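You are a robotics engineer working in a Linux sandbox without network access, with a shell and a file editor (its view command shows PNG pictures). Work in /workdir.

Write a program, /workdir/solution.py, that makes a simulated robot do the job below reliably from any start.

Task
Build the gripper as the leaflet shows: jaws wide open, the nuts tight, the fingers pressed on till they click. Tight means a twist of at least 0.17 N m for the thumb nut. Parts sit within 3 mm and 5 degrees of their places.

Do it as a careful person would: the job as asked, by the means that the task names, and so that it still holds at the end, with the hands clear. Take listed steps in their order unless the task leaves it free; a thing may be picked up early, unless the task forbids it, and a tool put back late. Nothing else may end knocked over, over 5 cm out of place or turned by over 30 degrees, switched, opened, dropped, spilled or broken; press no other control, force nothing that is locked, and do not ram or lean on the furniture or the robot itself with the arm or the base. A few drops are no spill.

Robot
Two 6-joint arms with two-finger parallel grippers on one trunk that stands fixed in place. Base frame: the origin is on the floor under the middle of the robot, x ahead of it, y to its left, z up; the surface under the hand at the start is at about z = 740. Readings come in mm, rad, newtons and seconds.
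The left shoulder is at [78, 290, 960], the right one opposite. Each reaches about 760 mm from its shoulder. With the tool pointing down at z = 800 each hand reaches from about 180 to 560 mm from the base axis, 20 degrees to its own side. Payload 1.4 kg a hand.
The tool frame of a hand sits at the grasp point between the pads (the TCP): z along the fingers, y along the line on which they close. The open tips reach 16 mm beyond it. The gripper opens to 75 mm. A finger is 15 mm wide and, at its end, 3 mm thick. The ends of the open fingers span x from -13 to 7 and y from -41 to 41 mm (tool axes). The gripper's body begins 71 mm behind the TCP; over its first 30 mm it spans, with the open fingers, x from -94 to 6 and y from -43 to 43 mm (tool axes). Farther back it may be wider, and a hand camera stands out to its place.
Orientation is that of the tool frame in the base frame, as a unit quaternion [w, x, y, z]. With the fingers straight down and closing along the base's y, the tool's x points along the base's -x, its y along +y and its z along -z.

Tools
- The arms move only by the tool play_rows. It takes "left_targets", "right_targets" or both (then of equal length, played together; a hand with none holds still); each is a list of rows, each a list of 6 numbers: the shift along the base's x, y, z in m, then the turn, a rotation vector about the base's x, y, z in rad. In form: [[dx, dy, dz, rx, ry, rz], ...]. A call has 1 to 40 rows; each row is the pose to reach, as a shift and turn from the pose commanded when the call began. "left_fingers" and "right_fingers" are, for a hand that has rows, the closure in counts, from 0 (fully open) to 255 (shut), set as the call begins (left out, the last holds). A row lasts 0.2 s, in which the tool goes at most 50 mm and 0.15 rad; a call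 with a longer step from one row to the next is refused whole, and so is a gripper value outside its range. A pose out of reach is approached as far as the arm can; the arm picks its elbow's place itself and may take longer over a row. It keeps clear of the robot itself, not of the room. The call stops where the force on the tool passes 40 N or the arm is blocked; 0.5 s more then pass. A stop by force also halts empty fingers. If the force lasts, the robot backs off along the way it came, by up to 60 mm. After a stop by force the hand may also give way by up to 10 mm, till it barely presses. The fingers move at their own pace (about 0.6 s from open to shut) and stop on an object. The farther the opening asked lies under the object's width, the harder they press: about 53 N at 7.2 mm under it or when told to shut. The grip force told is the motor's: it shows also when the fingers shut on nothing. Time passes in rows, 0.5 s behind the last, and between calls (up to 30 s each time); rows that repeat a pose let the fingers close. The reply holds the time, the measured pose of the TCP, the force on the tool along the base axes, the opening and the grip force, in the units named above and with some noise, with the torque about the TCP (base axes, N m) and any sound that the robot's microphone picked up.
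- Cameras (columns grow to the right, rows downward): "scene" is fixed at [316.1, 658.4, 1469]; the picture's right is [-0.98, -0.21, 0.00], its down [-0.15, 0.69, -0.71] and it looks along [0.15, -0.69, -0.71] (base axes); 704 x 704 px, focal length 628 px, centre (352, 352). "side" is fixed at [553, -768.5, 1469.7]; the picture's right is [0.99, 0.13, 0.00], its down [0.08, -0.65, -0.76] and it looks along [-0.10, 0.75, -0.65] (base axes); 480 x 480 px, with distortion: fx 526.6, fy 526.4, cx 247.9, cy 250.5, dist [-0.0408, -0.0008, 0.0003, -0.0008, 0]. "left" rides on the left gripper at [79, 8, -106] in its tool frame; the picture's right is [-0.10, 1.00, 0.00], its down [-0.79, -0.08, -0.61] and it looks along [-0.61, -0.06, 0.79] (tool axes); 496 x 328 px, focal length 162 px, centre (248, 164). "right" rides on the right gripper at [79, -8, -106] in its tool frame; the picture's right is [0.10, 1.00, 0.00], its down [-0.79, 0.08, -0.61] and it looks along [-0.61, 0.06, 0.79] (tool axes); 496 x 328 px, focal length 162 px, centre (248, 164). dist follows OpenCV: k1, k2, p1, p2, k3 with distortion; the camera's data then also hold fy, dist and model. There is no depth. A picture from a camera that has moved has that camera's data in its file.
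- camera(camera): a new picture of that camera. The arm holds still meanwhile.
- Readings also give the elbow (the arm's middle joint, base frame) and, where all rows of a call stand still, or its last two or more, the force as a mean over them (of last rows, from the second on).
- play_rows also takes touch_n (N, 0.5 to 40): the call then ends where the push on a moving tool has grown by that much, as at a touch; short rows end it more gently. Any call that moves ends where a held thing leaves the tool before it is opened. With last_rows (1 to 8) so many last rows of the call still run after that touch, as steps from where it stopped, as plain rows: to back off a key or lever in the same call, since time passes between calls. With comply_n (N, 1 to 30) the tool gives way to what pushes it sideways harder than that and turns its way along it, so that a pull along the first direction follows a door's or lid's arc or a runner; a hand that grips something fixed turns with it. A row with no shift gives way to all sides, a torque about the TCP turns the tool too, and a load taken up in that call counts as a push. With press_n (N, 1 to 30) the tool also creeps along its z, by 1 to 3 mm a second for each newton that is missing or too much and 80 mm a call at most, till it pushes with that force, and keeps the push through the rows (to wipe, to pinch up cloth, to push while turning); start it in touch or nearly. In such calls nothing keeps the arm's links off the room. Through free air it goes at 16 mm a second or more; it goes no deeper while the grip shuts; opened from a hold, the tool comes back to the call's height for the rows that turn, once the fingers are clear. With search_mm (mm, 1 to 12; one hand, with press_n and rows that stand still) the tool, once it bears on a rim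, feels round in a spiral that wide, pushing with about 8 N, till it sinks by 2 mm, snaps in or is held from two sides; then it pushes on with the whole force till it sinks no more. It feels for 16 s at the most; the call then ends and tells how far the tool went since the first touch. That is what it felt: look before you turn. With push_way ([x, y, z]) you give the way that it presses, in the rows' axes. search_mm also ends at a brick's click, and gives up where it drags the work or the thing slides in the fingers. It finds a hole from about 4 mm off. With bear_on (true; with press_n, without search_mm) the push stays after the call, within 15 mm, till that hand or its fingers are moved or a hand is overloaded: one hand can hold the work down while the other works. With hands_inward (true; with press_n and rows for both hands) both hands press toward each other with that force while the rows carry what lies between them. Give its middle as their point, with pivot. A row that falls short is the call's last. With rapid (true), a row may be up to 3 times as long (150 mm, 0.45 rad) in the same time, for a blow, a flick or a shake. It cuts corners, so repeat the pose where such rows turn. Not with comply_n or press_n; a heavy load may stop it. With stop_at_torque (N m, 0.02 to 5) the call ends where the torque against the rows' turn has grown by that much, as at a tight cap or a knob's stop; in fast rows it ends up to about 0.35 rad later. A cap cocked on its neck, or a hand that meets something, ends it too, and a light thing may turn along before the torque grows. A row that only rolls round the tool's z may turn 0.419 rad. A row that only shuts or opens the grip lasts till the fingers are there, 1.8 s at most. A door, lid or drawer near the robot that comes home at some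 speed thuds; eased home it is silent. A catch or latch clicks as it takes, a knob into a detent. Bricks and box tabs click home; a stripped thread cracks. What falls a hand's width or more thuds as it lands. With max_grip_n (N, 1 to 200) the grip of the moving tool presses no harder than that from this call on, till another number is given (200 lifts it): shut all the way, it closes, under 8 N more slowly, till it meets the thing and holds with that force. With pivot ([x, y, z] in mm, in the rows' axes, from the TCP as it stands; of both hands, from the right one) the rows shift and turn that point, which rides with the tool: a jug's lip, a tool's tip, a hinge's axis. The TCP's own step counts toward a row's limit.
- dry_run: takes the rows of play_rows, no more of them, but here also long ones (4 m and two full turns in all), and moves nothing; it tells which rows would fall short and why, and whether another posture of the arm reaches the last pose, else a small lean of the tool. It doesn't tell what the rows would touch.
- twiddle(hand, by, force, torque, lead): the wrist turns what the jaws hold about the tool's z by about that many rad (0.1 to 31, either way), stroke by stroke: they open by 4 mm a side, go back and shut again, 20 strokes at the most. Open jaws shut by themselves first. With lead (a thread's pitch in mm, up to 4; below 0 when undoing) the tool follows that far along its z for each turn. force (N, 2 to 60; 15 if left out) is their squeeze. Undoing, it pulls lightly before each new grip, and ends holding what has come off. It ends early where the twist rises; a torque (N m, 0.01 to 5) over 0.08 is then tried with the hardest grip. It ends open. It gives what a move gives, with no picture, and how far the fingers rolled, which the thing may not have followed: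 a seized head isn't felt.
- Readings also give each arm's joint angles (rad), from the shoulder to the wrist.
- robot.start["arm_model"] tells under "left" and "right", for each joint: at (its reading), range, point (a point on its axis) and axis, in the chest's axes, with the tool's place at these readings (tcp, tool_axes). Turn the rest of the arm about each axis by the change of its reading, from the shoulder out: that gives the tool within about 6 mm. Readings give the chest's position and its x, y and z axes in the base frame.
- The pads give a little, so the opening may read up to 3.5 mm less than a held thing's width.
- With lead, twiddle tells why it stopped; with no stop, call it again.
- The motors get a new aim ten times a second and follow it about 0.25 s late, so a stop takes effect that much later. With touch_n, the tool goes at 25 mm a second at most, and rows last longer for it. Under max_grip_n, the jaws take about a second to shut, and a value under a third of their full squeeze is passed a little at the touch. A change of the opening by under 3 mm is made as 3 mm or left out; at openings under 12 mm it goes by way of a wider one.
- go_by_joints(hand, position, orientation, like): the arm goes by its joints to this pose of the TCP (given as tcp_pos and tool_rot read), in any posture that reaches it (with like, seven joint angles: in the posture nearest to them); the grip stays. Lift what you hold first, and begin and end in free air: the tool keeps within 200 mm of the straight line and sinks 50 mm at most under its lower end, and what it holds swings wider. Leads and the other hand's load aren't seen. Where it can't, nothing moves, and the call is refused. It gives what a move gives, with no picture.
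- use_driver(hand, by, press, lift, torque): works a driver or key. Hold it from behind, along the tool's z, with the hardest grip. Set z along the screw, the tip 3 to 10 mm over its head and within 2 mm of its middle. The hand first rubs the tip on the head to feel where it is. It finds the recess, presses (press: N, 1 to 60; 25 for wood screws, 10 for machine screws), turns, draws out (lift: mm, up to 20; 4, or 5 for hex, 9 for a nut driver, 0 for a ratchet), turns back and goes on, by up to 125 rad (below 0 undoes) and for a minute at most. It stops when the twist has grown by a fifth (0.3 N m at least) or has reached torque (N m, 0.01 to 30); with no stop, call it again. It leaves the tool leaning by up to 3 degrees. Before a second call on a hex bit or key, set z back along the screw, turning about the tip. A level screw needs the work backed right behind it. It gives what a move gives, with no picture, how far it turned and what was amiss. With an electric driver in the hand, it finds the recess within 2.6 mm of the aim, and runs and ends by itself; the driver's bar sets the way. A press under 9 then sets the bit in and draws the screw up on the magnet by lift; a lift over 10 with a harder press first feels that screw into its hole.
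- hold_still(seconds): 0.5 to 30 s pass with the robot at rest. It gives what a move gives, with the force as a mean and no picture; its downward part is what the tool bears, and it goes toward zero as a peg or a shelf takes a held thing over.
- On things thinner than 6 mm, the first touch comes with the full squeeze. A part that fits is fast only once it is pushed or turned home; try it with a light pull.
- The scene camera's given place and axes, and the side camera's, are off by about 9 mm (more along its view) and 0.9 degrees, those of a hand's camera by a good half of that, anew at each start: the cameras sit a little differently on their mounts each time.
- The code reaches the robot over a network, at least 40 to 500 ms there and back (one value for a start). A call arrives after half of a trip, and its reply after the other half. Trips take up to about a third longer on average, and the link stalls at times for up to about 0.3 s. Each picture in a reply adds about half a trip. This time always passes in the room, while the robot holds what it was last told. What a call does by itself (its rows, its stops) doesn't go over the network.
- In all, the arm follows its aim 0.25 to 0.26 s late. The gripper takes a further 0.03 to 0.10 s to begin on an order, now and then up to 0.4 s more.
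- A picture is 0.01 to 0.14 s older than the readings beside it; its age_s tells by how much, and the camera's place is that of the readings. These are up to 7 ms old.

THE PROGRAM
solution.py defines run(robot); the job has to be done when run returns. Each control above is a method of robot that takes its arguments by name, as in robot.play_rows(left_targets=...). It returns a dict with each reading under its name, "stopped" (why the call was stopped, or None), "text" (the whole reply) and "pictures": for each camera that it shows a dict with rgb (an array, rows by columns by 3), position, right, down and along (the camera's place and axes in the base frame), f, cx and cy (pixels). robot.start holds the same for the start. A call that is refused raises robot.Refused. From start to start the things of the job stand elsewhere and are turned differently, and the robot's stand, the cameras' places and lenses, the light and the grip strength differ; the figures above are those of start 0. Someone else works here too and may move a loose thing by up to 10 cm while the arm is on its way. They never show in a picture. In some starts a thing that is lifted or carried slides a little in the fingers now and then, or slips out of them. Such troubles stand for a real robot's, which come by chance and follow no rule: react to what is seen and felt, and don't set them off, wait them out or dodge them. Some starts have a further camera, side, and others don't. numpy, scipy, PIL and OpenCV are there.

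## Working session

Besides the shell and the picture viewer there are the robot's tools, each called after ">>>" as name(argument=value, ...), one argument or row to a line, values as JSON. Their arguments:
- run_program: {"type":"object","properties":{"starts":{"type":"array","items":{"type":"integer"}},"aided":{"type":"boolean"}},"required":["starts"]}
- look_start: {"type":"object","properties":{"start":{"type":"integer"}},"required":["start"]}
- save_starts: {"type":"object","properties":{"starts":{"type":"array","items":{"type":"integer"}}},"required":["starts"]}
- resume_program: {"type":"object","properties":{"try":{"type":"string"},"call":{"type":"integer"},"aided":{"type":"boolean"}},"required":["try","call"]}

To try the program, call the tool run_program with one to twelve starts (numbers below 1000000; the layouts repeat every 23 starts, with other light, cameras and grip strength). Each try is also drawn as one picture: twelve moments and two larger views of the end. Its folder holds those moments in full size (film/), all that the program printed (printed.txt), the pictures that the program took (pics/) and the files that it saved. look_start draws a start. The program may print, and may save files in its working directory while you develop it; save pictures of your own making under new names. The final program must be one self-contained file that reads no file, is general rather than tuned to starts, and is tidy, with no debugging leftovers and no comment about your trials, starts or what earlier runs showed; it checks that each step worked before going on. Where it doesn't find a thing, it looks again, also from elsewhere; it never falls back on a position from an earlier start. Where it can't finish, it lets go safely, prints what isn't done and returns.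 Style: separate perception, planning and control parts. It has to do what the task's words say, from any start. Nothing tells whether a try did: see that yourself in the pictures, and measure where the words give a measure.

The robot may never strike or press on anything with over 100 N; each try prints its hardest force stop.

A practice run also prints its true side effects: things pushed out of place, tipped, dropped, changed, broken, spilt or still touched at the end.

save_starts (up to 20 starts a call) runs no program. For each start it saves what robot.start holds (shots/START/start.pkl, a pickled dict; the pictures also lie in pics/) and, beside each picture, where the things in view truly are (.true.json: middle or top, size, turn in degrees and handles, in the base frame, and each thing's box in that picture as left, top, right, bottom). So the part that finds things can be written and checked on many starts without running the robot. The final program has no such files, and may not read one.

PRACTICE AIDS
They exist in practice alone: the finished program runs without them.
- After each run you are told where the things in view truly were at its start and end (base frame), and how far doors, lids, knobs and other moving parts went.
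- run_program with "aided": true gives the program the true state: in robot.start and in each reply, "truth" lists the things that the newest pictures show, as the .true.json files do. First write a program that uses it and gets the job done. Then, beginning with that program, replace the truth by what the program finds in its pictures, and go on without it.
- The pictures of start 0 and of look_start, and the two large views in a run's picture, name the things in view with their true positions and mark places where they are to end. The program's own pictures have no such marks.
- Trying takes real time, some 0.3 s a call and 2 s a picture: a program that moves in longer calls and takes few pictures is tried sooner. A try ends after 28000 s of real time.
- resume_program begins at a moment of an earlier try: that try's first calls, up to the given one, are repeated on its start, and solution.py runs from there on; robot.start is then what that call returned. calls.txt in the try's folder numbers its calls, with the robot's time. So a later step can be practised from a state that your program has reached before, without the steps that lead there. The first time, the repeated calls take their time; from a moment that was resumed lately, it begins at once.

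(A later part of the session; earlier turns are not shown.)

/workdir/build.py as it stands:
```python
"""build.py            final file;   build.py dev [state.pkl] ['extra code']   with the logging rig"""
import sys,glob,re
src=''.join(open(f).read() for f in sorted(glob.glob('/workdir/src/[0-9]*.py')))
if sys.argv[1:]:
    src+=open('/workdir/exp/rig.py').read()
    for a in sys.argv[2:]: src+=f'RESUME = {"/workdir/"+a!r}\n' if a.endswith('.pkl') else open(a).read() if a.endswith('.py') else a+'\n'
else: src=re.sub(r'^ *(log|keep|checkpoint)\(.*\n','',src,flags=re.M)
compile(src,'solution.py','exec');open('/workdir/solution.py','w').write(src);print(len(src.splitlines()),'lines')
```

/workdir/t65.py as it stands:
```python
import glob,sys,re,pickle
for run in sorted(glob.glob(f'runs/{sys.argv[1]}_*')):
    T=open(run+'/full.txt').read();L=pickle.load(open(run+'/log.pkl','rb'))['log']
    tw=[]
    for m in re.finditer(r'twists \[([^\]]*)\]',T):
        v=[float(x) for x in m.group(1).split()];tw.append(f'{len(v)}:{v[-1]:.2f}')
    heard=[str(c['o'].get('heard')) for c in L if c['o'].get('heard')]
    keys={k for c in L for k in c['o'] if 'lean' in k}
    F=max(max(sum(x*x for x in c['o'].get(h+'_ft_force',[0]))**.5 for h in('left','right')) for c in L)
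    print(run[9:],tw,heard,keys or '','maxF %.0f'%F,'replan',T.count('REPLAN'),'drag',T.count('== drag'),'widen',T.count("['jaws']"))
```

>>> run_program(
  starts=[127,128,129,131,132,133,134,135,136,137,138,139],
)

```text
start 127: the program ran to its end; ended at 982 s after 367 calls; force stops 0; side effects: none; picture: runs/030_start127/film.png
truly, at the start (base frame, mm): gripper palm middle [405.0, 88.0, 760.0], turned 177.0 degrees; pinion middle [569.0, -194.0, 746.0], turned 132.0 degrees; toothed rack middle [554.0, 446.0, 757.0], turned -35.0 degrees; finger pad middle [625.0, 315.0, 753.0], turned 141.0 degrees; keeper strip middle [569.0, -94.0, 752.0], turned -89.0 degrees; toothed rack middle [294.0, 358.0, 757.0], turned -179.0 degrees; finger pad middle [442.0, 211.0, 753.0], turned -113.0 degrees; keeper strip middle [631.0, -94.0, 752.0], turned -89.0 degrees; guide wheel middle [524.0, -252.0, 746.0], turned -8.0 degrees; guide wheel middle [410.0, -297.0, 746.0], turned -92.0 degrees; guide wheel middle [417.0, -111.0, 746.0], turned -130.0 degrees; guide wheel middle [411.0, -40.0, 746.0], turned -94.0 degrees; gripper finger middle [560.0, 149.0, 750.0], turned -141.0 degrees; gripper finger middle [416.0, 318.0, 750.0], turned 21.0 degrees; thumb nut middle [387.0, 227.0, 747.0], turned -129.0 degrees; thumb nut middle [785.0, -130.0, 747.0], turned -60.0 degrees
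truly, at the end (base frame, mm): gripper palm middle [342.0, 31.0, 760.0], turned -119.0 degrees; pinion middle [569.0, -194.0, 746.0], turned 132.0 degrees; toothed rack middle [554.0, 446.0, 757.0], turned -35.0 degrees; finger pad middle [625.0, 315.0, 753.0], turned 141.0 degrees; keeper strip middle [569.0, -94.0, 752.0], turned -89.0 degrees; toothed rack middle [294.0, 358.0, 757.0], turned -179.0 degrees; finger pad middle [445.0, 213.0, 753.0], turned -122.0 degrees; keeper strip middle [631.0, -94.0, 752.0], turned -89.0 degrees; guide wheel middle [524.0, -252.0, 746.0], turned -8.0 degrees; guide wheel middle [314.0, 78.0, 758.0], turned 120.0 degrees; guide wheel middle [540.0, 362.0, 750.0], turned -103.0 degrees; guide wheel middle [431.0, -291.0, 750.0], turned -9.0 degrees; gripper finger middle [560.0, 149.0, 750.0], turned -141.0 degrees; gripper finger middle [416.0, 318.0, 750.0], turned 21.0 degrees; thumb nut middle [391.0, 235.0, 747.0], turned -128.0 degrees; thumb nut middle [785.0, -130.0, 747.0], turned -60.0 degrees
Trouble with the wheel: the wheel did not enter
Trouble with the wheel: a jaw has come down on something at the wheel
Trouble with the wheel: the jaws did not shut on the wheel as they should
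Trouble with the wheel: list index out of range
Trouble with the wheel: list index out of range
Trouble with the wheel: the palm is not seen
Trouble with the wheel: the wheel slipped out
Trouble with the wheel: list index out of range
Trouble with the wheel: the wheel has slid in the jaws
Trouble with the wheel: the jaws did not get around the wheel
Trouble with the wheel: list index out of range
Trouble with the wheel: list index out of range
Trouble with the wheel: the jaws did not get around the wheel
Trouble with the wheel: the jaws did not get around the wheel
Trouble with the wheel: the jaws did not get around the wheel
Trouble with the wheel: the jaws did not get around the wheel
Not done: wheel, pinion, rack, keeper, nut, finger, pad, jaws, last look

start 128: the program ran to its end; ended at 1885 s after 746 calls; force stops 0; side effects: none; picture: runs/030_start128/film.png
truly, at the start (base frame, mm): gripper palm middle [515.0, 50.0, 760.0], turned -90.0 degrees; pinion middle [628.0, -9.0, 746.0], turned 58.0 degrees; toothed rack middle [293.0, 136.0, 757.0], turned -12.0 degrees; finger pad middle [407.0, 377.0, 753.0], turned 110.0 degrees; keeper strip middle [539.0, -208.0, 752.0], turned -79.0 degrees; toothed rack middle [379.0, 36.0, 757.0], turned -126.0 degrees; finger pad middle [615.0, 156.0, 753.0], turned -56.0 degrees; keeper strip middle [599.0, -196.0, 752.0], turned -79.0 degrees; guide wheel middle [336.0, -51.0, 746.0], turned 42.0 degrees; guide wheel middle [476.0, -247.0, 746.0], turned 114.0 degrees; guide wheel middle [544.0, -106.0, 746.0], turned -4.0 degrees; guide wheel middle [766.0, -183.0, 746.0], turned 176.0 degrees; gripper finger middle [528.0, 291.0, 750.0], turned 59.0 degrees; gripper finger middle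 [536.0, 196.0, 750.0], turned 70.0 degrees; thumb nut middle [390.0, -147.0, 747.0], turned -54.0 degrees; thumb nut middle [614.0, -293.0, 747.0], turned 180.0 degrees
truly, at the end (base frame, mm): gripper palm middle [352.0, 1.0, 760.0], turned 180.0 degrees; pinion middle [352.0, 1.0, 758.0], turned 31.0 degrees; toothed rack middle [343.0, -24.0, 770.0], turned 0.0 degrees; finger pad middle [297.0, 1.0, 824.0], turned 0.0 degrees; keeper strip middle [352.0, -46.0, 768.0], turned 0.0 degrees; toothed rack middle [361.0, 25.0, 770.0], turned -180.0 degrees; finger pad middle [407.0, 1.0, 824.0], turned 0.0 degrees; keeper strip middle [352.0, 47.0, 768.0], turned 0.0 degrees; guide wheel middle [325.0, 48.0, 758.0], turned 55.0 degrees; guide wheel middle [325.0, -46.0, 758.0], turned 143.0 degrees; guide wheel middle [379.0, -46.0, 758.0], turned 68.0 degrees; guide wheel middle [379.0, 48.0, 758.0], turned -143.0 degrees; gripper finger middle [297.0, -11.0, 803.0], turned 0.0 degrees; gripper finger middle [407.0, 14.0, 803.0], turned 180.0 degrees; thumb nut middle [325.0, -45.0, 778.0], turned 30.0 degrees; thumb nut middle [379.0, 48.0, 778.0], turned -67.0 degrees
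The gripper is built.

start 129: the program ran to its end; ended at 1984 s after 707 calls; force stops 0; side effects: none; picture: runs/030_start129/film.png
truly, at the start (base frame, mm): gripper palm middle [506.0, 95.0, 760.0], turned -96.0 degrees; pinion middle [561.0, -87.0, 746.0], turned -129.0 degrees; toothed rack middle [689.0, 71.0, 757.0], turned -87.0 degrees; finger pad middle [495.0, 369.0, 753.0], turned 146.0 degrees; keeper strip middle [601.0, -193.0, 752.0], turned -87.0 degrees; toothed rack middle [341.0, 168.0, 757.0], turned 108.0 degrees; finger pad middle [402.0, 243.0, 753.0], turned 100.0 degrees; keeper strip middle [663.0, -190.0, 752.0], turned -87.0 degrees; guide wheel middle [519.0, -253.0, 746.0], turned -17.0 degrees; guide wheel middle [357.0, -125.0, 746.0], turned -167.0 degrees; guide wheel middle [474.0, -74.0, 746.0], turned 80.0 degrees; guide wheel middle [492.0, -204.0, 746.0], turned -51.0 degrees; gripper finger middle [508.0, 265.0, 750.0], turned 174.0 degrees; gripper finger middle [392.0, 372.0, 750.0], turned -160.0 degrees; thumb nut middle [563.0, -31.0, 747.0], turned -42.0 degrees; thumb nut middle [326.0, 43.0, 747.0], turned -7.0 degrees
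truly, at the end (base frame, mm): gripper palm middle [352.0, 1.0, 760.0], turned -105.0 degrees; pinion middle [352.0, 1.0, 758.0], turned 14.0 degrees; toothed rack middle [331.0, 17.0, 770.0], turned -104.0 degrees; finger pad middle [338.0, -52.0, 824.0], turned 74.0 degrees; keeper strip middle [308.0, 13.0, 768.0], turned 75.0 degrees; toothed rack middle [373.0, -14.0, 770.0], turned 75.0 degrees; finger pad middle [366.0, 55.0, 824.0], turned 75.0 degrees; keeper strip middle [397.0, -11.0, 768.0], turned 75.0 degrees; guide wheel middle [314.0, 39.0, 758.0], turned 53.0 degrees; guide wheel middle [300.0, -13.0, 758.0], turned -152.0 degrees; guide wheel middle [404.0, 15.0, 758.0], turned 126.0 degrees; guide wheel middle [390.0, -37.0, 758.0], turned -6.0 degrees; gripper finger middle [349.0, -55.0, 803.0], turned 75.0 degrees; gripper finger middle [354.0, 58.0, 803.0], turned -105.0 degrees; thumb nut middle [404.0, 15.0, 778.0], turned 40.0 degrees; thumb nut middle [315.0, 39.0, 778.0], turned 58.0 degrees
The gripper is built.

start 131: the program ran to its end; ended at 2195 s after 789 calls; force stops 2, the hardest at 40 N; side effects: none; picture: runs/030_start131/film.png
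truly, at the start (base frame, mm): gripper palm middle [515.0, 211.0, 760.0], turned 98.0 degrees; pinion middle [612.0, -245.0, 746.0], turned -108.0 degrees; toothed rack middle [453.0, -7.0, 757.0], turned -119.0 degrees; finger pad middle [559.0, 359.0, 753.0], turned 58.0 degrees; keeper strip middle [569.0, -128.0, 752.0], turned -100.0 degrees; toothed rack middle [367.0, 159.0, 757.0], turned -136.0 degrees; finger pad middle [472.0, 382.0, 753.0], turned 172.0 degrees; keeper strip middle [630.0, -139.0, 752.0], turned -100.0 degrees; guide wheel middle [620.0, 64.0, 746.0], turned 17.0 degrees; guide wheel middle [669.0, 112.0, 746.0], turned -73.0 degrees; guide wheel middle [296.0, -50.0, 746.0], turned -109.0 degrees; guide wheel middle [379.0, -193.0, 746.0], turned -131.0 degrees; gripper finger middle [546.0, 478.0, 750.0], turned 125.0 degrees; gripper finger middle [356.0, 279.0, 750.0], turned 86.0 degrees; thumb nut middle [270.0, -167.0, 747.0], turned 58.0 degrees; thumb nut middle [505.0, -95.0, 747.0], turned 28.0 degrees
truly, at the end (base frame, mm): gripper palm middle [327.0, -12.0, 760.0], turned 69.0 degrees; pinion middle [327.0, -11.0, 758.0], turned -81.0 degrees; toothed rack middle [308.0, 6.0, 770.0], turned -110.0 degrees; finger pad middle [346.0, 41.0, 824.0], turned 69.0 degrees; keeper strip middle [284.0, 6.0, 768.0], turned -111.0 degrees; toothed rack middle [347.0, -29.0, 770.0], turned 69.0 degrees; finger pad middle [308.0, -63.0, 824.0], turned 69.0 degrees; keeper strip middle [370.0, -28.0, 768.0], turned -111.0 degrees; guide wheel middle [293.0, 30.0, 758.0], turned -43.0 degrees; guide wheel middle [381.0, -3.0, 758.0], turned -164.0 degrees; guide wheel middle [274.0, -20.0, 758.0], turned -102.0 degrees; guide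 wheel middle [361.0, -53.0, 758.0], turned -103.0 degrees; gripper finger middle [335.0, 45.0, 803.0], turned -111.0 degrees; gripper finger middle [319.0, -68.0, 803.0], turned 69.0 degrees; thumb nut middle [361.0, -53.0, 778.0], turned 120.0 degrees; thumb nut middle [380.0, -3.0, 778.0], turned 32.0 degrees
Trouble with the rack: the rack slipped out
Trouble with the nut: the nut did not enter
Trouble with the finger: stopped in row 10 (left hand): the force on the tool passed its limit at 40 N (the readings are from after the stop); the commanded pose is now the measured one
Trouble with the finger: stopped in row 10 (left hand): the force on the tool passed its limit at 40 N (the readings are from after the stop); the commanded pose is now the measured one
The gripper is built.

start 132: the program ran to its end; ended at 1931 s after 729 calls; force stops 0; side effects: none; picture: runs/030_start132/film.png
truly, at the start (base frame, mm): gripper palm middle [482.0, 132.0, 760.0], turned -97.0 degrees; pinion middle [363.0, 232.0, 746.0], turned 59.0 degrees; toothed rack middle [344.0, 329.0, 757.0], turned 91.0 degrees; finger pad middle [437.0, 367.0, 753.0], turned 127.0 degrees; keeper strip middle [519.0, -116.0, 752.0], turned -87.0 degrees; toothed rack middle [608.0, 385.0, 757.0], turned -155.0 degrees; finger pad middle [421.0, 308.0, 753.0], turned 177.0 degrees; keeper strip middle [581.0, -112.0, 752.0], turned -87.0 degrees; guide wheel middle [659.0, 184.0, 746.0], turned -35.0 degrees; guide wheel middle [315.0, 84.0, 746.0], turned -138.0 degrees; guide wheel middle [525.0, -291.0, 746.0], turned 58.0 degrees; guide wheel middle [591.0, 2.0, 746.0], turned -13.0 degrees; gripper finger middle [610.0, 83.0, 750.0], turned 80.0 degrees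; gripper finger middle [548.0, 281.0, 750.0], turned -135.0 degrees; thumb nut middle [462.0, 316.0, 747.0], turned 108.0 degrees; thumb nut middle [425.0, -69.0, 747.0], turned 8.0 degrees
truly, at the end (base frame, mm): gripper palm middle [358.0, -3.0, 760.0], turned -152.0 degrees; pinion middle [358.0, -3.0, 758.0], turned 87.0 degrees; toothed rack middle [354.0, 23.0, 770.0], turned -152.0 degrees; finger pad middle [406.0, 24.0, 824.0], turned 28.0 degrees; keeper strip middle [380.0, -44.0, 768.0], turned -152.0 degrees; toothed rack middle [361.0, -28.0, 770.0], turned 28.0 degrees; finger pad middle [309.0, -29.0, 824.0], turned 28.0 degrees; keeper strip middle [336.0, 38.0, 768.0], turned 28.0 degrees; guide wheel middle [359.0, 51.0, 758.0], turned -25.0 degrees; guide wheel middle [356.0, -57.0, 758.0], turned -153.0 degrees; guide wheel middle [404.0, -31.0, 758.0], turned -2.0 degrees; gripper finger middle [314.0, -39.0, 803.0], turned 28.0 degrees; gripper finger middle [401.0, 34.0, 803.0], turned -152.0 degrees; thumb nut middle [360.0, 51.0, 778.0], turned 126.0 degrees; thumb nut middle [403.0, -31.0, 778.0], turned 91.0 degrees; thumb nut middle [312.0, 25.0, 778.0], turned -123.0 degrees
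The gripper is built.

start 133: the program ran to its end; ended at 1970 s after 742 calls; force stops 0; side effects: none; picture: runs/030_start133/film.png
truly, at the start (base frame, mm): gripper palm middle [508.0, 15.0, 760.0], turned -91.0 degrees; pinion middle [312.0, -398.0, 746.0], turned 53.0 degrees; toothed rack middle [322.0, -50.0, 757.0], turned 55.0 degrees; finger pad middle [473.0, 150.0, 753.0], turned 14.0 degrees; keeper strip middle [465.0, -189.0, 752.0], turned -86.0 degrees; toothed rack middle [629.0, -77.0, 757.0], turned 125.0 degrees; finger pad middle [361.0, 175.0, 753.0], turned 134.0 degrees; keeper strip middle [527.0, -185.0, 752.0], turned -86.0 degrees; guide wheel middle [631.0, -235.0, 746.0], turned -151.0 degrees; guide wheel middle [640.0, -319.0, 746.0], turned 17.0 degrees; guide wheel middle [665.0, -417.0, 746.0], turned -52.0 degrees; guide wheel middle [279.0, -305.0, 746.0], turned -62.0 degrees; gripper finger middle [478.0, 402.0, 750.0], turned -12.0 degrees; gripper finger middle [611.0, 192.0, 750.0], turned 84.0 degrees; thumb nut middle [399.0, -12.0, 747.0], turned -115.0 degrees; thumb nut middle [537.0, 164.0, 747.0], turned 138.0 degrees
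truly, at the end (base frame, mm): gripper palm middle [342.0, 9.0, 760.0], turned -132.0 degrees; pinion middle [342.0, 9.0, 758.0], turned 138.0 degrees; toothed rack middle [354.0, -14.0, 770.0], turned 49.0 degrees; finger pad middle [306.0, -33.0, 824.0], turned -132.0 degrees; keeper strip middle [376.0, -22.0, 768.0], turned -132.0 degrees; toothed rack middle [330.0, 33.0, 770.0], turned -132.0 degrees; finger pad middle [379.0, 51.0, 824.0], turned 47.0 degrees; keeper strip middle [308.0, 41.0, 768.0], turned -132.0 degrees; guide wheel middle [395.0, -2.0, 758.0], turned -136.0 degrees; guide wheel middle [326.0, 61.0, 758.0], turned 59.0 degrees; guide wheel middle [290.0, 21.0, 758.0], turned 26.0 degrees; guide wheel middle [359.0, -42.0, 758.0], turned -32.0 degrees; gripper finger middle [370.0, 59.0, 803.0], turned -132.0 degrees; gripper finger middle [315.0, -41.0, 803.0], turned 48.0 degrees; thumb nut middle [359.0, -42.0, 778.0], turned -47.0 degrees; thumb nut middle [326.0, 61.0, 778.0], turned 88.0 degrees
Trouble with the pad: the pad did not enter
The gripper is built.

start 134: the program ran to its end; ended at 1754 s after 716 calls; force stops 0; side effects: none; picture: runs/030_start134/film.png
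truly, at the start (base frame, mm): gripper palm middle [603.0, -7.0, 760.0], turned 93.0 degrees; pinion middle [400.0, -271.0, 746.0], turned -63.0 degrees; toothed rack middle [464.0, 270.0, 757.0], turned -22.0 degrees; finger pad middle [635.0, 176.0, 753.0], turned -54.0 degrees; keeper strip middle [497.0, -278.0, 752.0], turned -63.0 degrees; toothed rack middle [711.0, 250.0, 757.0], turned 12.0 degrees; finger pad middle [475.0, 206.0, 753.0], turned 153.0 degrees; keeper strip middle [552.0, -249.0, 752.0], turned -63.0 degrees; guide wheel middle [477.0, -110.0, 746.0], turned 24.0 degrees; guide wheel middle [352.0, -478.0, 746.0], turned -106.0 degrees; guide wheel middle [309.0, -217.0, 746.0], turned 92.0 degrees; guide wheel middle [624.0, -349.0, 746.0], turned -47.0 degrees; gripper finger middle [465.0, 92.0, 750.0], turned -69.0 degrees; gripper finger middle [468.0, -31.0, 750.0], turned 53.0 degrees; thumb nut middle [445.0, -461.0, 747.0], turned -84.0 degrees; thumb nut middle [737.0, -298.0, 747.0], turned 26.0 degrees
truly, at the end (base frame, mm): gripper palm middle [338.0, -9.0, 760.0], turned 164.0 degrees; pinion middle [338.0, -9.0, 758.0], turned -77.0 degrees; toothed rack middle [323.0, -30.0, 770.0], turned -15.0 degrees; finger pad middle [391.0, -24.0, 824.0], turned -15.0 degrees; keeper strip middle [326.0, -55.0, 768.0], turned -16.0 degrees; toothed rack middle [353.0, 12.0, 770.0], turned 164.0 degrees; finger pad middle [284.0, 6.0, 824.0], turned 165.0 degrees; keeper strip middle [351.0, 35.0, 768.0], turned -16.0 degrees; guide wheel middle [377.0, 28.0, 758.0], turned 7.0 degrees; guide wheel middle [325.0, 43.0, 758.0], turned -38.0 degrees; guide wheel middle [300.0, -47.0, 758.0], turned 91.0 degrees; guide wheel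 middle [352.0, -62.0, 758.0], turned -35.0 degrees; gripper finger middle [281.0, -6.0, 803.0], turned -15.0 degrees; gripper finger middle [395.0, -12.0, 803.0], turned 165.0 degrees; thumb nut middle [352.0, -61.0, 778.0], turned 58.0 degrees; thumb nut middle [377.0, 28.0, 778.0], turned 93.0 degrees
Trouble with the wheel: the jaws did not shut on the wheel as they should
The gripper is built.

start 135: the program ran to its end; ended at 2099 s after 774 calls; force stops 0; side effects: none; picture: runs/030_start135/film.png
truly, at the start (base frame, mm): gripper palm middle [474.0, -47.0, 760.0], turned 107.0 degrees; pinion middle [320.0, -392.0, 746.0], turned 161.0 degrees; toothed rack middle [546.0, 124.0, 757.0], turned -154.0 degrees; finger pad middle [342.0, -101.0, 753.0], turned -176.0 degrees; keeper strip middle [452.0, -299.0, 752.0], turned -94.0 degrees; toothed rack middle [395.0, 112.0, 757.0], turned 13.0 degrees; finger pad middle [581.0, 188.0, 753.0], turned -171.0 degrees; keeper strip middle [514.0, -304.0, 752.0], turned -94.0 degrees; guide wheel middle [652.0, 14.0, 746.0], turned 127.0 degrees; guide wheel middle [359.0, -168.0, 746.0], turned 42.0 degrees; guide wheel middle [363.0, -295.0, 746.0], turned -48.0 degrees; guide wheel middle [634.0, -452.0, 746.0], turned 22.0 degrees; gripper finger middle [362.0, 246.0, 750.0], turned -118.0 degrees; gripper finger middle [539.0, 293.0, 750.0], turned -43.0 degrees; thumb nut middle [563.0, -188.0, 747.0], turned -156.0 degrees; thumb nut middle [674.0, -120.0, 747.0], turned 99.0 degrees
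truly, at the end (base frame, mm): gripper palm middle [350.0, -7.0, 760.0], turned 179.0 degrees; pinion middle [351.0, -7.0, 758.0], turned 179.0 degrees; toothed rack middle [360.0, 17.0, 770.0], turned 179.0 degrees; finger pad middle [295.0, -5.0, 824.0], turned 177.0 degrees; keeper strip middle [350.0, -53.0, 768.0], turned 179.0 degrees; toothed rack middle [340.0, -31.0, 770.0], turned -2.0 degrees; finger pad middle [406.0, -8.0, 824.0], turned -3.0 degrees; keeper strip middle [351.0, 39.0, 768.0], turned 179.0 degrees; guide wheel middle [378.0, 39.0, 758.0], turned 111.0 degrees; guide wheel middle [324.0, 41.0, 758.0], turned 36.0 degrees; guide wheel middle [322.0, -53.0, 758.0], turned -18.0 degrees; guide wheel middle [376.0, -54.0, 758.0], turned 67.0 degrees; gripper finger middle [406.0, 4.0, 803.0], turned 179.0 degrees; gripper finger middle [295.0, -17.0, 803.0], turned -1.0 degrees; thumb nut middle [322.0, -52.0, 778.0], turned -170.0 degrees; thumb nut middle [378.0, 39.0, 778.0], turned 167.0 degrees
Trouble with the nut: the nut slipped out
The gripper is built.

start 136: the program ran to its end; ended at 1984 s after 777 calls; force stops 1, the hardest at 40 N; side effects: none; picture: runs/030_start136/film.png
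truly, at the start (base frame, mm): gripper palm middle [556.0, -81.0, 760.0], turned 123.0 degrees; pinion middle [695.0, -66.0, 746.0], turned 13.0 degrees; toothed rack middle [596.0, 190.0, 757.0], turned -15.0 degrees; finger pad middle [456.0, 233.0, 753.0], turned 179.0 degrees; keeper strip middle [541.0, -315.0, 752.0], turned -85.0 degrees; toothed rack middle [463.0, 115.0, 757.0], turned 64.0 degrees; finger pad middle [528.0, 93.0, 753.0], turned -98.0 degrees; keeper strip middle [603.0, -310.0, 752.0], turned -85.0 degrees; guide wheel middle [425.0, -34.0, 746.0], turned -148.0 degrees; guide wheel middle [367.0, -350.0, 746.0], turned -172.0 degrees; guide wheel middle [291.0, -257.0, 746.0], turned -159.0 degrees; guide wheel middle [349.0, -217.0, 746.0], turned 130.0 degrees; gripper finger middle [676.0, 85.0, 750.0], turned -9.0 degrees; gripper finger middle [341.0, 263.0, 750.0], turned -142.0 degrees; thumb nut middle [671.0, -432.0, 747.0], turned 142.0 degrees; thumb nut middle [481.0, -291.0, 747.0], turned -96.0 degrees
truly, at the end (base frame, mm): gripper palm middle [334.0, 14.0, 760.0], turned -102.0 degrees; pinion middle [334.0, 14.0, 758.0], turned -42.0 degrees; toothed rack middle [356.0, 0.0, 770.0], turned 79.0 degrees; finger pad middle [346.0, 68.0, 824.0], turned 78.0 degrees; keeper strip middle [289.0, 24.0, 768.0], turned 78.0 degrees; toothed rack middle [312.0, 28.0, 770.0], turned -103.0 degrees; finger pad middle [322.0, -40.0, 823.0], turned -102.0 degrees; keeper strip middle [379.0, 4.0, 768.0], turned 78.0 degrees; guide wheel middle [374.0, -22.0, 758.0], turned -166.0 degrees; guide wheel middle [385.0, 31.0, 758.0], turned -96.0 degrees; guide wheel middle [283.0, -3.0, 758.0], turned -113.0 degrees; guide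 wheel middle [294.0, 50.0, 758.0], turned 63.0 degrees; gripper finger middle [334.0, 70.0, 803.0], turned -103.0 degrees; gripper finger middle [335.0, -43.0, 803.0], turned 78.0 degrees; thumb nut middle [385.0, 31.0, 778.0], turned -119.0 degrees; thumb nut middle [294.0, 50.0, 778.0], turned 34.0 degrees
Trouble with the palm: the palm slipped out
Trouble with the pad: the pad has slid in the jaws
The gripper is built.

start 137: the program ran to its end; ended at 1869 s after 714 calls; force stops 0; side effects: none; picture: runs/030_start137/film.png
truly, at the start (base frame, mm): gripper palm middle [323.0, -111.0, 760.0], turned -71.0 degrees; pinion middle [621.0, -110.0, 746.0], turned -24.0 degrees; toothed rack middle [645.0, 247.0, 757.0], turned 85.0 degrees; finger pad middle [424.0, 221.0, 753.0], turned 88.0 degrees; keeper strip middle [499.0, -211.0, 752.0], turned -113.0 degrees; toothed rack middle [511.0, -99.0, 757.0], turned 21.0 degrees; finger pad middle [515.0, 26.0, 753.0], turned 10.0 degrees; keeper strip middle [555.0, -235.0, 752.0], turned -113.0 degrees; guide wheel middle [464.0, 146.0, 746.0], turned 123.0 degrees; guide wheel middle [629.0, -190.0, 746.0], turned -117.0 degrees; guide wheel middle [665.0, -335.0, 746.0], turned 103.0 degrees; guide wheel middle [467.0, -386.0, 746.0], turned -160.0 degrees; gripper finger middle [568.0, 328.0, 750.0], turned 76.0 degrees; gripper finger middle [598.0, -4.0, 750.0], turned -138.0 degrees; thumb nut middle [559.0, 139.0, 747.0], turned -159.0 degrees; thumb nut middle [537.0, -332.0, 747.0], turned 177.0 degrees
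truly, at the end (base frame, mm): gripper palm middle [356.0, -2.0, 760.0], turned -108.0 degrees; pinion middle [355.0, -2.0, 758.0], turned -18.0 degrees; toothed rack middle [335.0, 14.0, 770.0], turned -108.0 degrees; finger pad middle [372.0, 51.0, 824.0], turned 72.0 degrees; keeper strip middle [311.0, 12.0, 768.0], turned -108.0 degrees; toothed rack middle [375.0, -18.0, 770.0], turned 72.0 degrees; finger pad middle [338.0, -54.0, 824.0], turned 72.0 degrees; keeper strip middle [399.0, -16.0, 768.0], turned -108.0 degrees; guide wheel middle [320.0, 38.0, 758.0], turned 62.0 degrees; guide wheel middle [408.0, 9.0, 758.0], turned -90.0 degrees; guide wheel middle [391.0, -42.0, 758.0], turned 154.0 degrees; guide wheel middle [303.0, -13.0, 758.0], turned -100.0 degrees; gripper finger middle [349.0, -58.0, 803.0], turned 72.0 degrees; gripper finger middle [361.0, 54.0, 803.0], turned -108.0 degrees; thumb nut middle [408.0, 9.0, 778.0], turned 172.0 degrees; thumb nut middle [320.0, 38.0, 778.0], turned -28.0 degrees
The gripper is built.

start 138: the program ran to its end; ended at 1846 s after 709 calls; force stops 0; side effects: none; picture: runs/030_start138/film.png
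truly, at the start (base frame, mm): gripper palm middle [571.0, 61.0, 760.0], turned -100.0 degrees; pinion middle [695.0, 80.0, 746.0], turned -32.0 degrees; toothed rack middle [572.0, 192.0, 757.0], turned -7.0 degrees; finger pad middle [493.0, 344.0, 753.0], turned -174.0 degrees; keeper strip middle [519.0, -195.0, 752.0], turned -92.0 degrees; toothed rack middle [553.0, 259.0, 757.0], turned 165.0 degrees; finger pad middle [459.0, 96.0, 753.0], turned -89.0 degrees; keeper strip middle [581.0, -197.0, 752.0], turned -92.0 degrees; guide wheel middle [365.0, 49.0, 746.0], turned 28.0 degrees; guide wheel middle [583.0, -338.0, 746.0], turned 160.0 degrees; guide wheel middle [608.0, -66.0, 746.0], turned -124.0 degrees; guide wheel middle [459.0, -168.0, 746.0], turned -89.0 degrees; gripper finger middle [374.0, 286.0, 750.0], turned 80.0 degrees; gripper finger middle [537.0, -90.0, 750.0], turned -82.0 degrees; thumb nut middle [464.0, -107.0, 747.0], turned -32.0 degrees; thumb nut middle [666.0, -122.0, 747.0], turned 166.0 degrees
truly, at the end (base frame, mm): gripper palm middle [339.0, -32.0, 760.0], turned 166.0 degrees; pinion middle [339.0, -32.0, 758.0], turned -45.0 degrees; toothed rack middle [324.0, -54.0, 770.0], turned -14.0 degrees; finger pad middle [285.0, -20.0, 824.0], turned 165.0 degrees; keeper strip middle [351.0, 12.0, 768.0], turned 166.0 degrees; toothed rack middle [354.0, -11.0, 770.0], turned 165.0 degrees; finger pad middle [392.0, -46.0, 824.0], turned -15.0 degrees; keeper strip middle [327.0, -77.0, 768.0], turned -14.0 degrees; guide wheel middle [302.0, -71.0, 758.0], turned -50.0 degrees; guide wheel middle [325.0, 19.0, 758.0], turned -171.0 degrees; gripper finger middle [282.0, -31.0, 803.0], turned -14.0 degrees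; gripper finger middle [396.0, -35.0, 803.0], turned 165.0 degrees; thumb nut middle [354.0, -84.0, 778.0], turned 57.0 degrees; thumb nut middle [302.0, -71.0, 778.0], turned -109.0 degrees; thumb nut middle [324.0, 19.0, 778.0], turned -39.0 degrees; thumb nut middle [377.0, 6.0, 778.0], turned -141.0 degrees
Trouble with the nut: the nut has slid in the jaws
The gripper is built.

start 139: the program ran to its end; ended at 1980 s after 705 calls; force stops 0; side effects: none; picture: runs/030_start139/film.png
truly, at the start (base frame, mm): gripper palm middle [328.0, 199.0, 760.0], turned -80.0 degrees; pinion middle [554.0, 101.0, 746.0], turned -174.0 degrees; toothed rack middle [657.0, 385.0, 757.0], turned 74.0 degrees; finger pad middle [510.0, 180.0, 753.0], turned 87.0 degrees; keeper strip middle [582.0, -226.0, 752.0], turned -98.0 degrees; toothed rack middle [608.0, 199.0, 757.0], turned -178.0 degrees; finger pad middle [443.0, 238.0, 753.0], turned -17.0 degrees; keeper strip middle [643.0, -235.0, 752.0], turned -98.0 degrees; guide wheel middle [404.0, -89.0, 746.0], turned 31.0 degrees; guide wheel middle [473.0, -107.0, 746.0], turned -99.0 degrees; guide wheel middle [478.0, -414.0, 746.0], turned 93.0 degrees; guide wheel middle [335.0, -276.0, 746.0], turned 154.0 degrees; gripper finger middle [378.0, -169.0, 750.0], turned 67.0 degrees; gripper finger middle [555.0, -106.0, 750.0], turned -6.0 degrees; thumb nut middle [571.0, 40.0, 747.0], turned 12.0 degrees; thumb nut middle [459.0, 58.0, 747.0], turned 167.0 degrees
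truly, at the end (base frame, mm): gripper palm middle [349.0, -2.0, 760.0], turned -156.0 degrees; pinion middle [349.0, -2.0, 758.0], turned 114.0 degrees; toothed rack middle [351.0, -29.0, 770.0], turned 25.0 degrees; finger pad middle [399.0, 22.0, 824.0], turned 26.0 degrees; keeper strip middle [367.0, -45.0, 768.0], turned -156.0 degrees; toothed rack middle [348.0, 24.0, 770.0], turned -155.0 degrees; finger pad middle [298.0, -26.0, 824.0], turned 25.0 degrees; keeper strip middle [330.0, 40.0, 768.0], turned -156.0 degrees; guide wheel middle [305.0, 29.0, 758.0], turned 53.0 degrees; guide wheel middle [393.0, -34.0, 758.0], turned -103.0 degrees; guide wheel middle [355.0, 52.0, 758.0], turned 150.0 degrees; guide wheel middle [344.0, -56.0, 758.0], turned -165.0 degrees; gripper finger middle [395.0, 33.0, 803.0], turned -155.0 degrees; gripper finger middle [304.0, -37.0, 803.0], turned 25.0 degrees; thumb nut middle [305.0, 29.0, 778.0], turned 63.0 degrees; thumb nut middle [355.0, 51.0, 778.0], turned -133.0 degrees
The gripper is built.
```

```bash
cd /workdir && python3 build.py && python3 t65.py 030
```

```text
2567 lines
start127 [] ['thud']  maxF 18 replan 2 drag 0 widen 0
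start128 ['3:0.33', '4:0.29', '3:0.38', '3:0.28'] ['snap', 'snap']  maxF 23 replan 2 drag 2 widen 0
start129 ['4:0.39', '3:0.34', '2:0.34', '3:0.29'] ['snap', 'snap']  maxF 20 replan 2 drag 2 widen 0
start131 ['3:0.34', '3:0.35', '3:0.30', '3:0.36'] ['snap', 'snap']  maxF 29 replan 0 drag 1 widen 2
start132 ['3:0.32', '4:0.39', '3:0.33', '3:0.40'] ['snap', 'snap']  maxF 28 replan 2 drag 0 widen 0
start133 ['3:0.29', '3:0.34', '3:0.35', '3:0.35'] ['snap', 'snap']  maxF 21 replan 0 drag 0 widen 0
start134 ['3:0.34', '3:0.40', '3:0.35', '3:0.32'] ['snap', 'snap']  maxF 21 replan 2 drag 0 widen 0
start135 ['4:0.35', '3:0.32', '5:0.35', '4:0.34'] ['snap', 'snap']  maxF 21 replan 2 drag 0 widen 3
start136 ['2:0.28', '2:0.33', '3:0.30', '2:0.34'] ['snap', 'snap']  maxF 31 replan 1 drag 2 widen 0
start137 ['3:0.28', '2:0.29', '3:0.38', '4:0.35'] ['snap', 'snap']  maxF 21 replan 0 drag 0 widen 1
start138 ['3:0.33', '2:0.34', '3:0.34', '3:0.32'] ['snap', 'snap']  maxF 21 replan 0 drag 0 widen 0
start139 ['4:0.40', '4:0.36', '3:0.33', '2:0.34'] ['snap', 'snap']  maxF 20 replan 1 drag 1 widen 0
```

```bash
cd /workdir && grep -n -v -E "checkpoint|pic [0-9]+ (calib|findpalm)" runs/030_start127/full.txt | awk -F: '$1>60' | cut -d: -f2- | cut -c1-165 | sed -n '1,175p'
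```

```text
 108 hover [-0.3  2.2 -2.5  0.6  0.1 -0.2]
 108 pic 14 load
 111 put [ 2.1 -0.1  1.7 -0.4 -0.3 -0.2] [ 1.6  0.  -1.2]
 119 palm left 0.97 451 [ 0.3  0.4  1.5  0.2 -0.6 -0.1]
 123 palm left 0.99 516 [-0.2  0.2  1.3  0.2 -0.4 -0.1]
 130 palm left 0.97 508 [ 0.19  0.1   0.41 -0.31 -0.36 -0.19]
 134 palm left 0.98 389 [ 1.  -0.   0.8 -0.2 -0.5  0.2]
 137 palm left 0.99 399 [ 0.12  0.82  0.96  0.32 -0.29  0.25]
 141 palm left 0.98 411 [ 0.5  1.1  0.7  0.4 -0.3  0. ]
 141 errors left 6 [  1.1  -2.2   8.8 -37.1 -29.1 -35.4   0.6  -1.5  -1.2  -0.3  -0.1  -0.8] [346.3  24.9  -2.1]
 151 palm right 0.99 496 [ 0.1  1.3 -0.8 -0.3  0.2 -0.2]
 155 palm right 0.99 479 [-0.  -1.3 -0.5 -0.3 -0.   0.2]
 162 palm right 0.99 500 [ 0.74 -0.95 -0.04 -0.19 -0.04 -0.09]
 166 palm right 0.98 407 [-0.38 -0.32 -0.32 -0.24  0.06  0.03]
 172 palm right 0.98 390 [-0.7 -1.   0.4 -0.1  0.1  0. ]
 178 palm right 0.95 444 [ 1.3 -0.4  0.8 -0.7 -0.6  0.2]
 178 errors right 6 [-16.2   1.4   5.5   9.3 -15.3 -48.7   4.8  -2.4  -5.3  -0.5  -0.1  -0.3] [346.   24.3  -2.1]
 185 leaflet 0.67 [682. 138. 740.   0.   0.   0.]
 185 scene palm 0.98 390 [-2.7  2.6 -1.4  0.8 -0.5 -0.6]
 185 == wheel right 0.0 tilt [0, 0] 20 [ 412.5 -303.1  740. ] [319.9  71.1 752. ]
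 192 hover [ 0.73  0.46 -0.02  0.22 -0.25 -0.18]
 192 found pad 0 [ 482.4 -566.5  753.8] 0
 192 pic 27 part
 192 part wheel 1.0 79 0.95 [-9.2 -3.5  0.7  0.  -0.1 -0. ]
 197 landed [-0.3  0.6  2.8] [-0.95  0.63 -0.01] [ 0.2 -0.8  9.7] 14
 198 closed 18.9 20
 205 hover [ 0.26  0.56  0.47  0.12 -0.13 -0.  ]
 205 palm right 0.94 326 [-0.1 -1.2 -0.  -0.7 -0.1  0.1]
 205 load 0.49 44 0.48 [1.6 0.2 0.1 0.  0.  0. ]
 205 slid? 0.72 58 [  7.5   0.2  -8.1   0.  -29.8   0. ]
 205 pic 28 both
 209 peck [ 0.   0.5 16.9  0.2 -0.2  0. ] [-0.6 -0.4  8.1] [-0.64 -0.33  0.  ]
 209 palm right 0.99 299 [-0.3 -1.3 -0.7 -0.6 -0.1  0. ]
 209 load 0.45 44 0.44 [1.7 0.1 0.1 0.  0.2 0. ]
 209 slid? 0.65 74 [  7.    0.3 -10.3   0.   -1.1   0. ]
 209 pic 29 both
 209 seen [ 0.4  0.8 17.9  0.1 -0.2  0.1]
 214 peck [-0.6 -1.  32.1  0.4  0.2  0.1] [ 0.8  3.7 14.7] [-0.35  0.11  0.  ]
 214 palm right 0.95 310 [-0.2 -1.3 -1.3 -0.6 -0.   0.1]
 214 load 0.52 44 0.39 [ 1.9  0.2  0.1  0.  -0.   0. ]
 214 slid? 0.52 44 [ 1.9  0.2  0.1  0.  -0.   0. ]
 214 pic 30 both
 214 seen [-0.7 -1.  32.8  0.6  0.2  0.1]
 218 peck [ 0.4  0.7 18.6  0.2 -0.3 -0. ] [1.5 2.1 9.6] [-0.46 -0.3   0.  ]
 218 palm right 0.96 302 [-0.2 -1.2 -0.4 -0.4 -0.1 -0. ]
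 218 load 0.41 44 0.48 [1.7 0.1 0.1 0.  0.1 0. ]
 218 slid? 0.68 74 [  6.9   0.3 -10.2   0.   -1.3   0. ]
 218 pic 31 both
 218 seen [ 0.4  0.8 18.   0.  -0.3  0. ]
 223 peck [ 1.1 -1.7 32.2  0.1 -0.2 -0.1] [-0.2 -1.2 12.5] [-1.   0.4  0. ]
 223 palm right 0.94 305 [-0.2 -1.  -0.9 -0.6 -0.  -0. ]
 223 load 0.62 47 0.39 [1.9 0.3 0.  0.  0.1 0. ]
 223 slid? 0.62 47 [1.9 0.3 0.  0.  0.1 0. ]
 223 pic 32 both
 223 seen [ 1.2 -2.  32.7  0.4 -0.3 -0. ]
 227 peck [ 0.2  0.8 18.5  0.3 -0.3  0. ] [1.5 2.7 9.2] [-1.1 -0.   0. ]
 227 palm right 0.97 296 [-0.06 -0.92 -0.03 -0.37 -0.06  0.05]
 227 load 0.41 44 0.47 [1.6 0.1 0.1 0.  0.1 0. ]
 227 slid? 0.65 45 [ 2.7  0.3 -0.8  0.  14.1  0. ]
 227 pic 33 both
 227 seen [ 0.   0.9 17.8  0.1 -0.2 -0. ]
 232 peck [-0.   0.8 17.9  0.3 -0.2  0. ] [1.3 0.2 8.7] [-1.  -0.4  0. ]
 232 palm right 0.98 292 [-0.  -1.1 -0.1 -0.5 -0.  -0. ]
 232 load 0.43 44 0.44 [1.6 0.1 0.1 0.  0.1 0. ]
 232 slid? 0.71 52 [  7.2   0.3  -7.6   0.  -29.7   0. ]
 232 pic 34 both
 232 seen [ 0.   0.9 17.8  0.4 -0.2  0.1]
 237 peck [-0.9 -1.4 32.   0.3  0.   0.1] [ 1.7  2.3 13.3] [-0.6  0.2  0. ]
 237 palm right 0.95 332 [-0.19 -0.67 -0.76 -0.61  0.04 -0.04]
 237 load 0.45 44 0.41 [1.8 0.2 0.1 0.  0.  0. ]
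 237 slid? 0.68 85 [  6.6   0.4  -8.1   0.  -40.8   0. ]
 237 pic 35 both
 237 seen [-0.8 -1.9 32.6  0.5 -0.1  0.1]
 241 peck [-0.   0.6 18.5  0.2 -0.5 -0. ] [ 0.8  1.1 10. ] [-0.5  -0.14  0.  ]
 241 palm right 0.96 299 [-0.27 -0.83  0.09 -0.41 -0.01 -0.01]
 241 load 0.38 44 0.52 [1.6 0.1 0.1 0.  0.1 0. ]
 241 slid? 0.62 74 [  7.    0.4 -10.4   0.   -1.2   0. ]
 241 pic 36 both
 241 seen [ 0.1  0.9 17.8 -0.  -0.4 -0.1]
 246 peck [ 0.2 -1.  31.7  0.2  0.  -0.1] [-0.2  0.3 12.8] [-0.62  0.25  0.  ]
 246 palm right 0.94 309 [ 0.09 -0.45 -0.79 -0.47 -0.06 -0.01]
 246 load 0.49 45 0.38 [2.  0.3 0.  0.  0.1 0. ]
 246 slid? 0.73 59 [  7.    0.6  -8.    0.1 -31.5   0. ]
 246 pic 37 both
 246 seen [-0.1 -1.4 32.6  0.3  0.1 -0.1]
 251 peck [-1.6 -0.9 32.8  0.3  0.3  0.1] [ 0.9  3.8 15.7] [0.12 0.67 0.  ]
 251 palm right 0.94 331 [-0.24 -0.4  -0.74 -0.49  0.06  0.08]
 251 load 0.31 44 0.45 [1.6 0.2 0.1 0.  0.  0. ]
 251 slid? 0.79 84 [  6.8   0.6  -8.3   0.  -40.1   0. ]
 251 pic 38 both
 251 seen [ 1.8 -1.6 41.6  0.4 40.3  0.1]
 251 TROUBLE 
 251 PRINT Trouble with the wheel: the wheel did not enter
 261 hover [-1.7 -0.2  0.5 -0.4  0.2  0.2]
 261 load 0.76 84 0.61 [-0.59 -0.05 -0.05 -0.02  0.08 -0.01]
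 261 pic 39 load
 265 put [ 2.1  5.5  3.4  1.  -1.  -0.1] [-2.2 -3.9  3.4]
 269 == wheel right 9.59 tilt [50, 40] 20 [387.2 178.5 750. ] [ 440. -295.  740.]
 277 hover [-0.13  0.5   0.94  0.05  0.12  0.11]
 277 pic 40 part
 277 part wheel 0.68 79 0.27 [19.6 12.3  0.5 -0.   0.  -1.1]
 277 REPLAN
 277 == wheel right 31.69 tilt [35, 35] 20 [406.8 190.8 750. ] [400.2 173.  750. ]
 292 hover [-0.7  0.9  1.4  0.1  0.   0.3]
 292 pic 41 part
 292 part wheel 0.82 79 0.29 [ 2.5  1.7 -0.8 -0.   0.   0.4]
 297 TROUBLE 
 297 PRINT Trouble with the wheel: a jaw has come down on something at the wheel
 301 == wheel left 19.62 tilt [50, 40] 20 [409.4 192.5 750. ] [ 395. -175.  740.]
 324 hover [-1.6  1.8 -2.5  0.5  0.4 -0. ]
 324 missed nut [ 789.4 -141.2  747. ] 0.54 112 0.5
 324 pic 42 part
 324 part wheel 0.83 79 0.48 [-4.2 -0.5 -2.   0.  -0.  -1.5]
 328 landed [-2.8  2.2  0.3] [-0.7  3.1  3.6] [-8.5  0.1 14.6] 14
 332 landed [-1.6  2.2 -1.2] [0.9 2.6 1.7] [-7.1 -0.8 12.1] 14
 333 closed 0.0 20
 333 TROUBLE 
 333 PRINT Trouble with the wheel: the jaws did not shut on the wheel as they should
 342 missed nut [809.4 417.5 752. ] 0.0 90 0.0
 342 found wheel 0 [456.2 246.  746. ] 0
 342 pic 43 look
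 342 inventory {'wheel': 4, 'pinion': 1, 'rack': 2, 'keeper': 2, 'nut': 5, 'finger': 2, 'pad': 3} 0
 342 == wheel right 0.0 tilt [0, 0] 20 [ 413.5 -116.2  740. ] [318.6  70.6 752. ]
 354 hover [-1.2  0.3 -3.7 -0.2  0.2  0. ]
 354 found pad 0 [679.3  64.9 753.8] 0
 354 pic 44 part
 354 part wheel 0.99 80 0.95 [-0.3 -5.4  0.9  0.1  0.  -0. ]
 358 landed [ 0.1 -0.1  3.6] [-1.8 -0.1 -0. ] [ 0.5 -1.6  8.8] 14
 359 closed 18.5 20
 365 hover [ 0.9  1.6  1.9  0.3 -0.2 -0.3]
 365 palm right 0.97 357 [ 0.08 -0.31  0.97 -0.52 -0.01 -0.07]
 365 load 0.56 47 0.5 [ 1.4  0.4 -0.   0.   0.2  0. ]
 365 slid? 0.64 44 [ 2.4  0.3 -1.4  0.   1.9  0. ]
 365 pic 45 both
 369 peck [-1.3 -0.5 31.   0.3  0.1  0.1] [ 2.1  2.3 14.1] [-0.06  0.18  0.  ]
 369 palm right 0.94 328 [-0.06 -0.34 -0.57 -0.38 -0.02 -0.01]
 369 load 0.54 47 0.41 [ 1.2  0.3 -0.   0.  -0.   0. ]
 369 slid? 0.61 58 [ 2.5  0.3 -1.4  0.   2.   0. ]
 369 pic 46 both
 369 seen [-1.2 -0.3 32.7  0.2  0.1 -0. ]
 373 peck [ 0.9  0.8 18.2  0.2 -0.2  0.1] [0.4 1.3 9. ] [-0.45 -0.27  0.  ]
 373 palm right 0.97 297 [ 0.01 -0.74  0.01 -0.24 -0.08  0.02]
 373 load 0.38 44 0.46 [0.95 0.11 0.07 0.   0.17 0.  ]
 373 slid? 0.71 52 [  6.9   0.4  -8.5   0.  -29.7   0. ]
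 373 pic 47 both
 373 seen [ 0.8  1.3 17.8  0.  -0.1  0. ]
 378 peck [-0.6 -0.8 32.2  0.2  0.1 -0.1] [ 1.9  2.2 15.5] [-0.17  0.13  0.  ]
 378 palm right 0.94 332 [ 0.02 -0.29 -0.75 -0.44  0.02 -0.11]
 378 load 0.64 47 0.43 [ 1.5  0.4 -0.   0.   0.1  0. ]
 378 slid? 0.64 47 [ 1.5  0.4 -0.   0.   0.1  0. ]
 378 pic 48 both
 378 seen [-0.6 -1.5 32.7  0.4  0.   0.1]
 382 peck [ 0.7  0.7 18.7  0.1 -0.2  0. ] [0.8 1.1 9. ] [-0.49 -0.28  0.  ]
 382 palm right 0.96 299 [-0.26 -0.65  0.26 -0.3  -0.02 -0.02]
 382 load 0.39 44 0.39 [0.85 0.12 0.05 0.01 0.09 0.01]
 382 slid? 0.65 74 [  6.3   0.4 -10.4   0.   -1.1   0. ]
 382 pic 49 both
 382 seen [ 1.   1.2 17.8  0.  -0.1 -0.1]
 387 peck [-0.9 -0.3 12.8  0.3  0.1 -0. ] [1.3 1.2 7.7] [-0.03 -0.1   0.  ]
 387 palm right 0.95 288 [ 0.08 -0.69  0.53 -0.2  -0.09  0.04]
 387 load 0.44 45 0.31 [1.2 0.2 0.  0.  0.1 0. ]
 387 slid? 0.81 88 [-4.5  0.  -4.9  0.  47.6 -0. ]
 387 pic 50 both
 387 seen [  0.8   0.2  25.7   0.2 -47.4  -0.2]
 393 peck [-6.3 -0.8 18.3 -0.   1.9  0.2] [-5.4 -8.8 14.5] [ 1.8 -0.   0. ]
 393 palm right 0.92 257 [ 0.86 -0.55 -0.8  -0.05 -0.09 -0.09]
 393 load 0.18 88 0.0 [ 0.49  0.01  0.03  0.   -0.08 -0.  ]
 393 slid? 0.64 74 [ -0.1  -0.1   1.8  -0.  -75.3  -0. ]
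 393 pic 51 both
 393 seen [-7.5 -0.9 20.  -0.2  1.9  0.3]
 398 peck [-7.3 -0.4 20.6  0.1  2.7  0.1] [-2.4 -4.8  9.3] [ 3.8 -0.3  0. ]
 398 palm right 0.94 265 [ 0.61 -0.75 -0.34  0.   -0.07  0.01]
 398 load 0.11 88 0.0 [-0.24  0.   -0.02  0.    0.02 -0.01]
 398 slid? 0.68 82 [  2.1  -0.1  -3.8  -0.  -74.8  -0. ]
 398 pic 52 both
```

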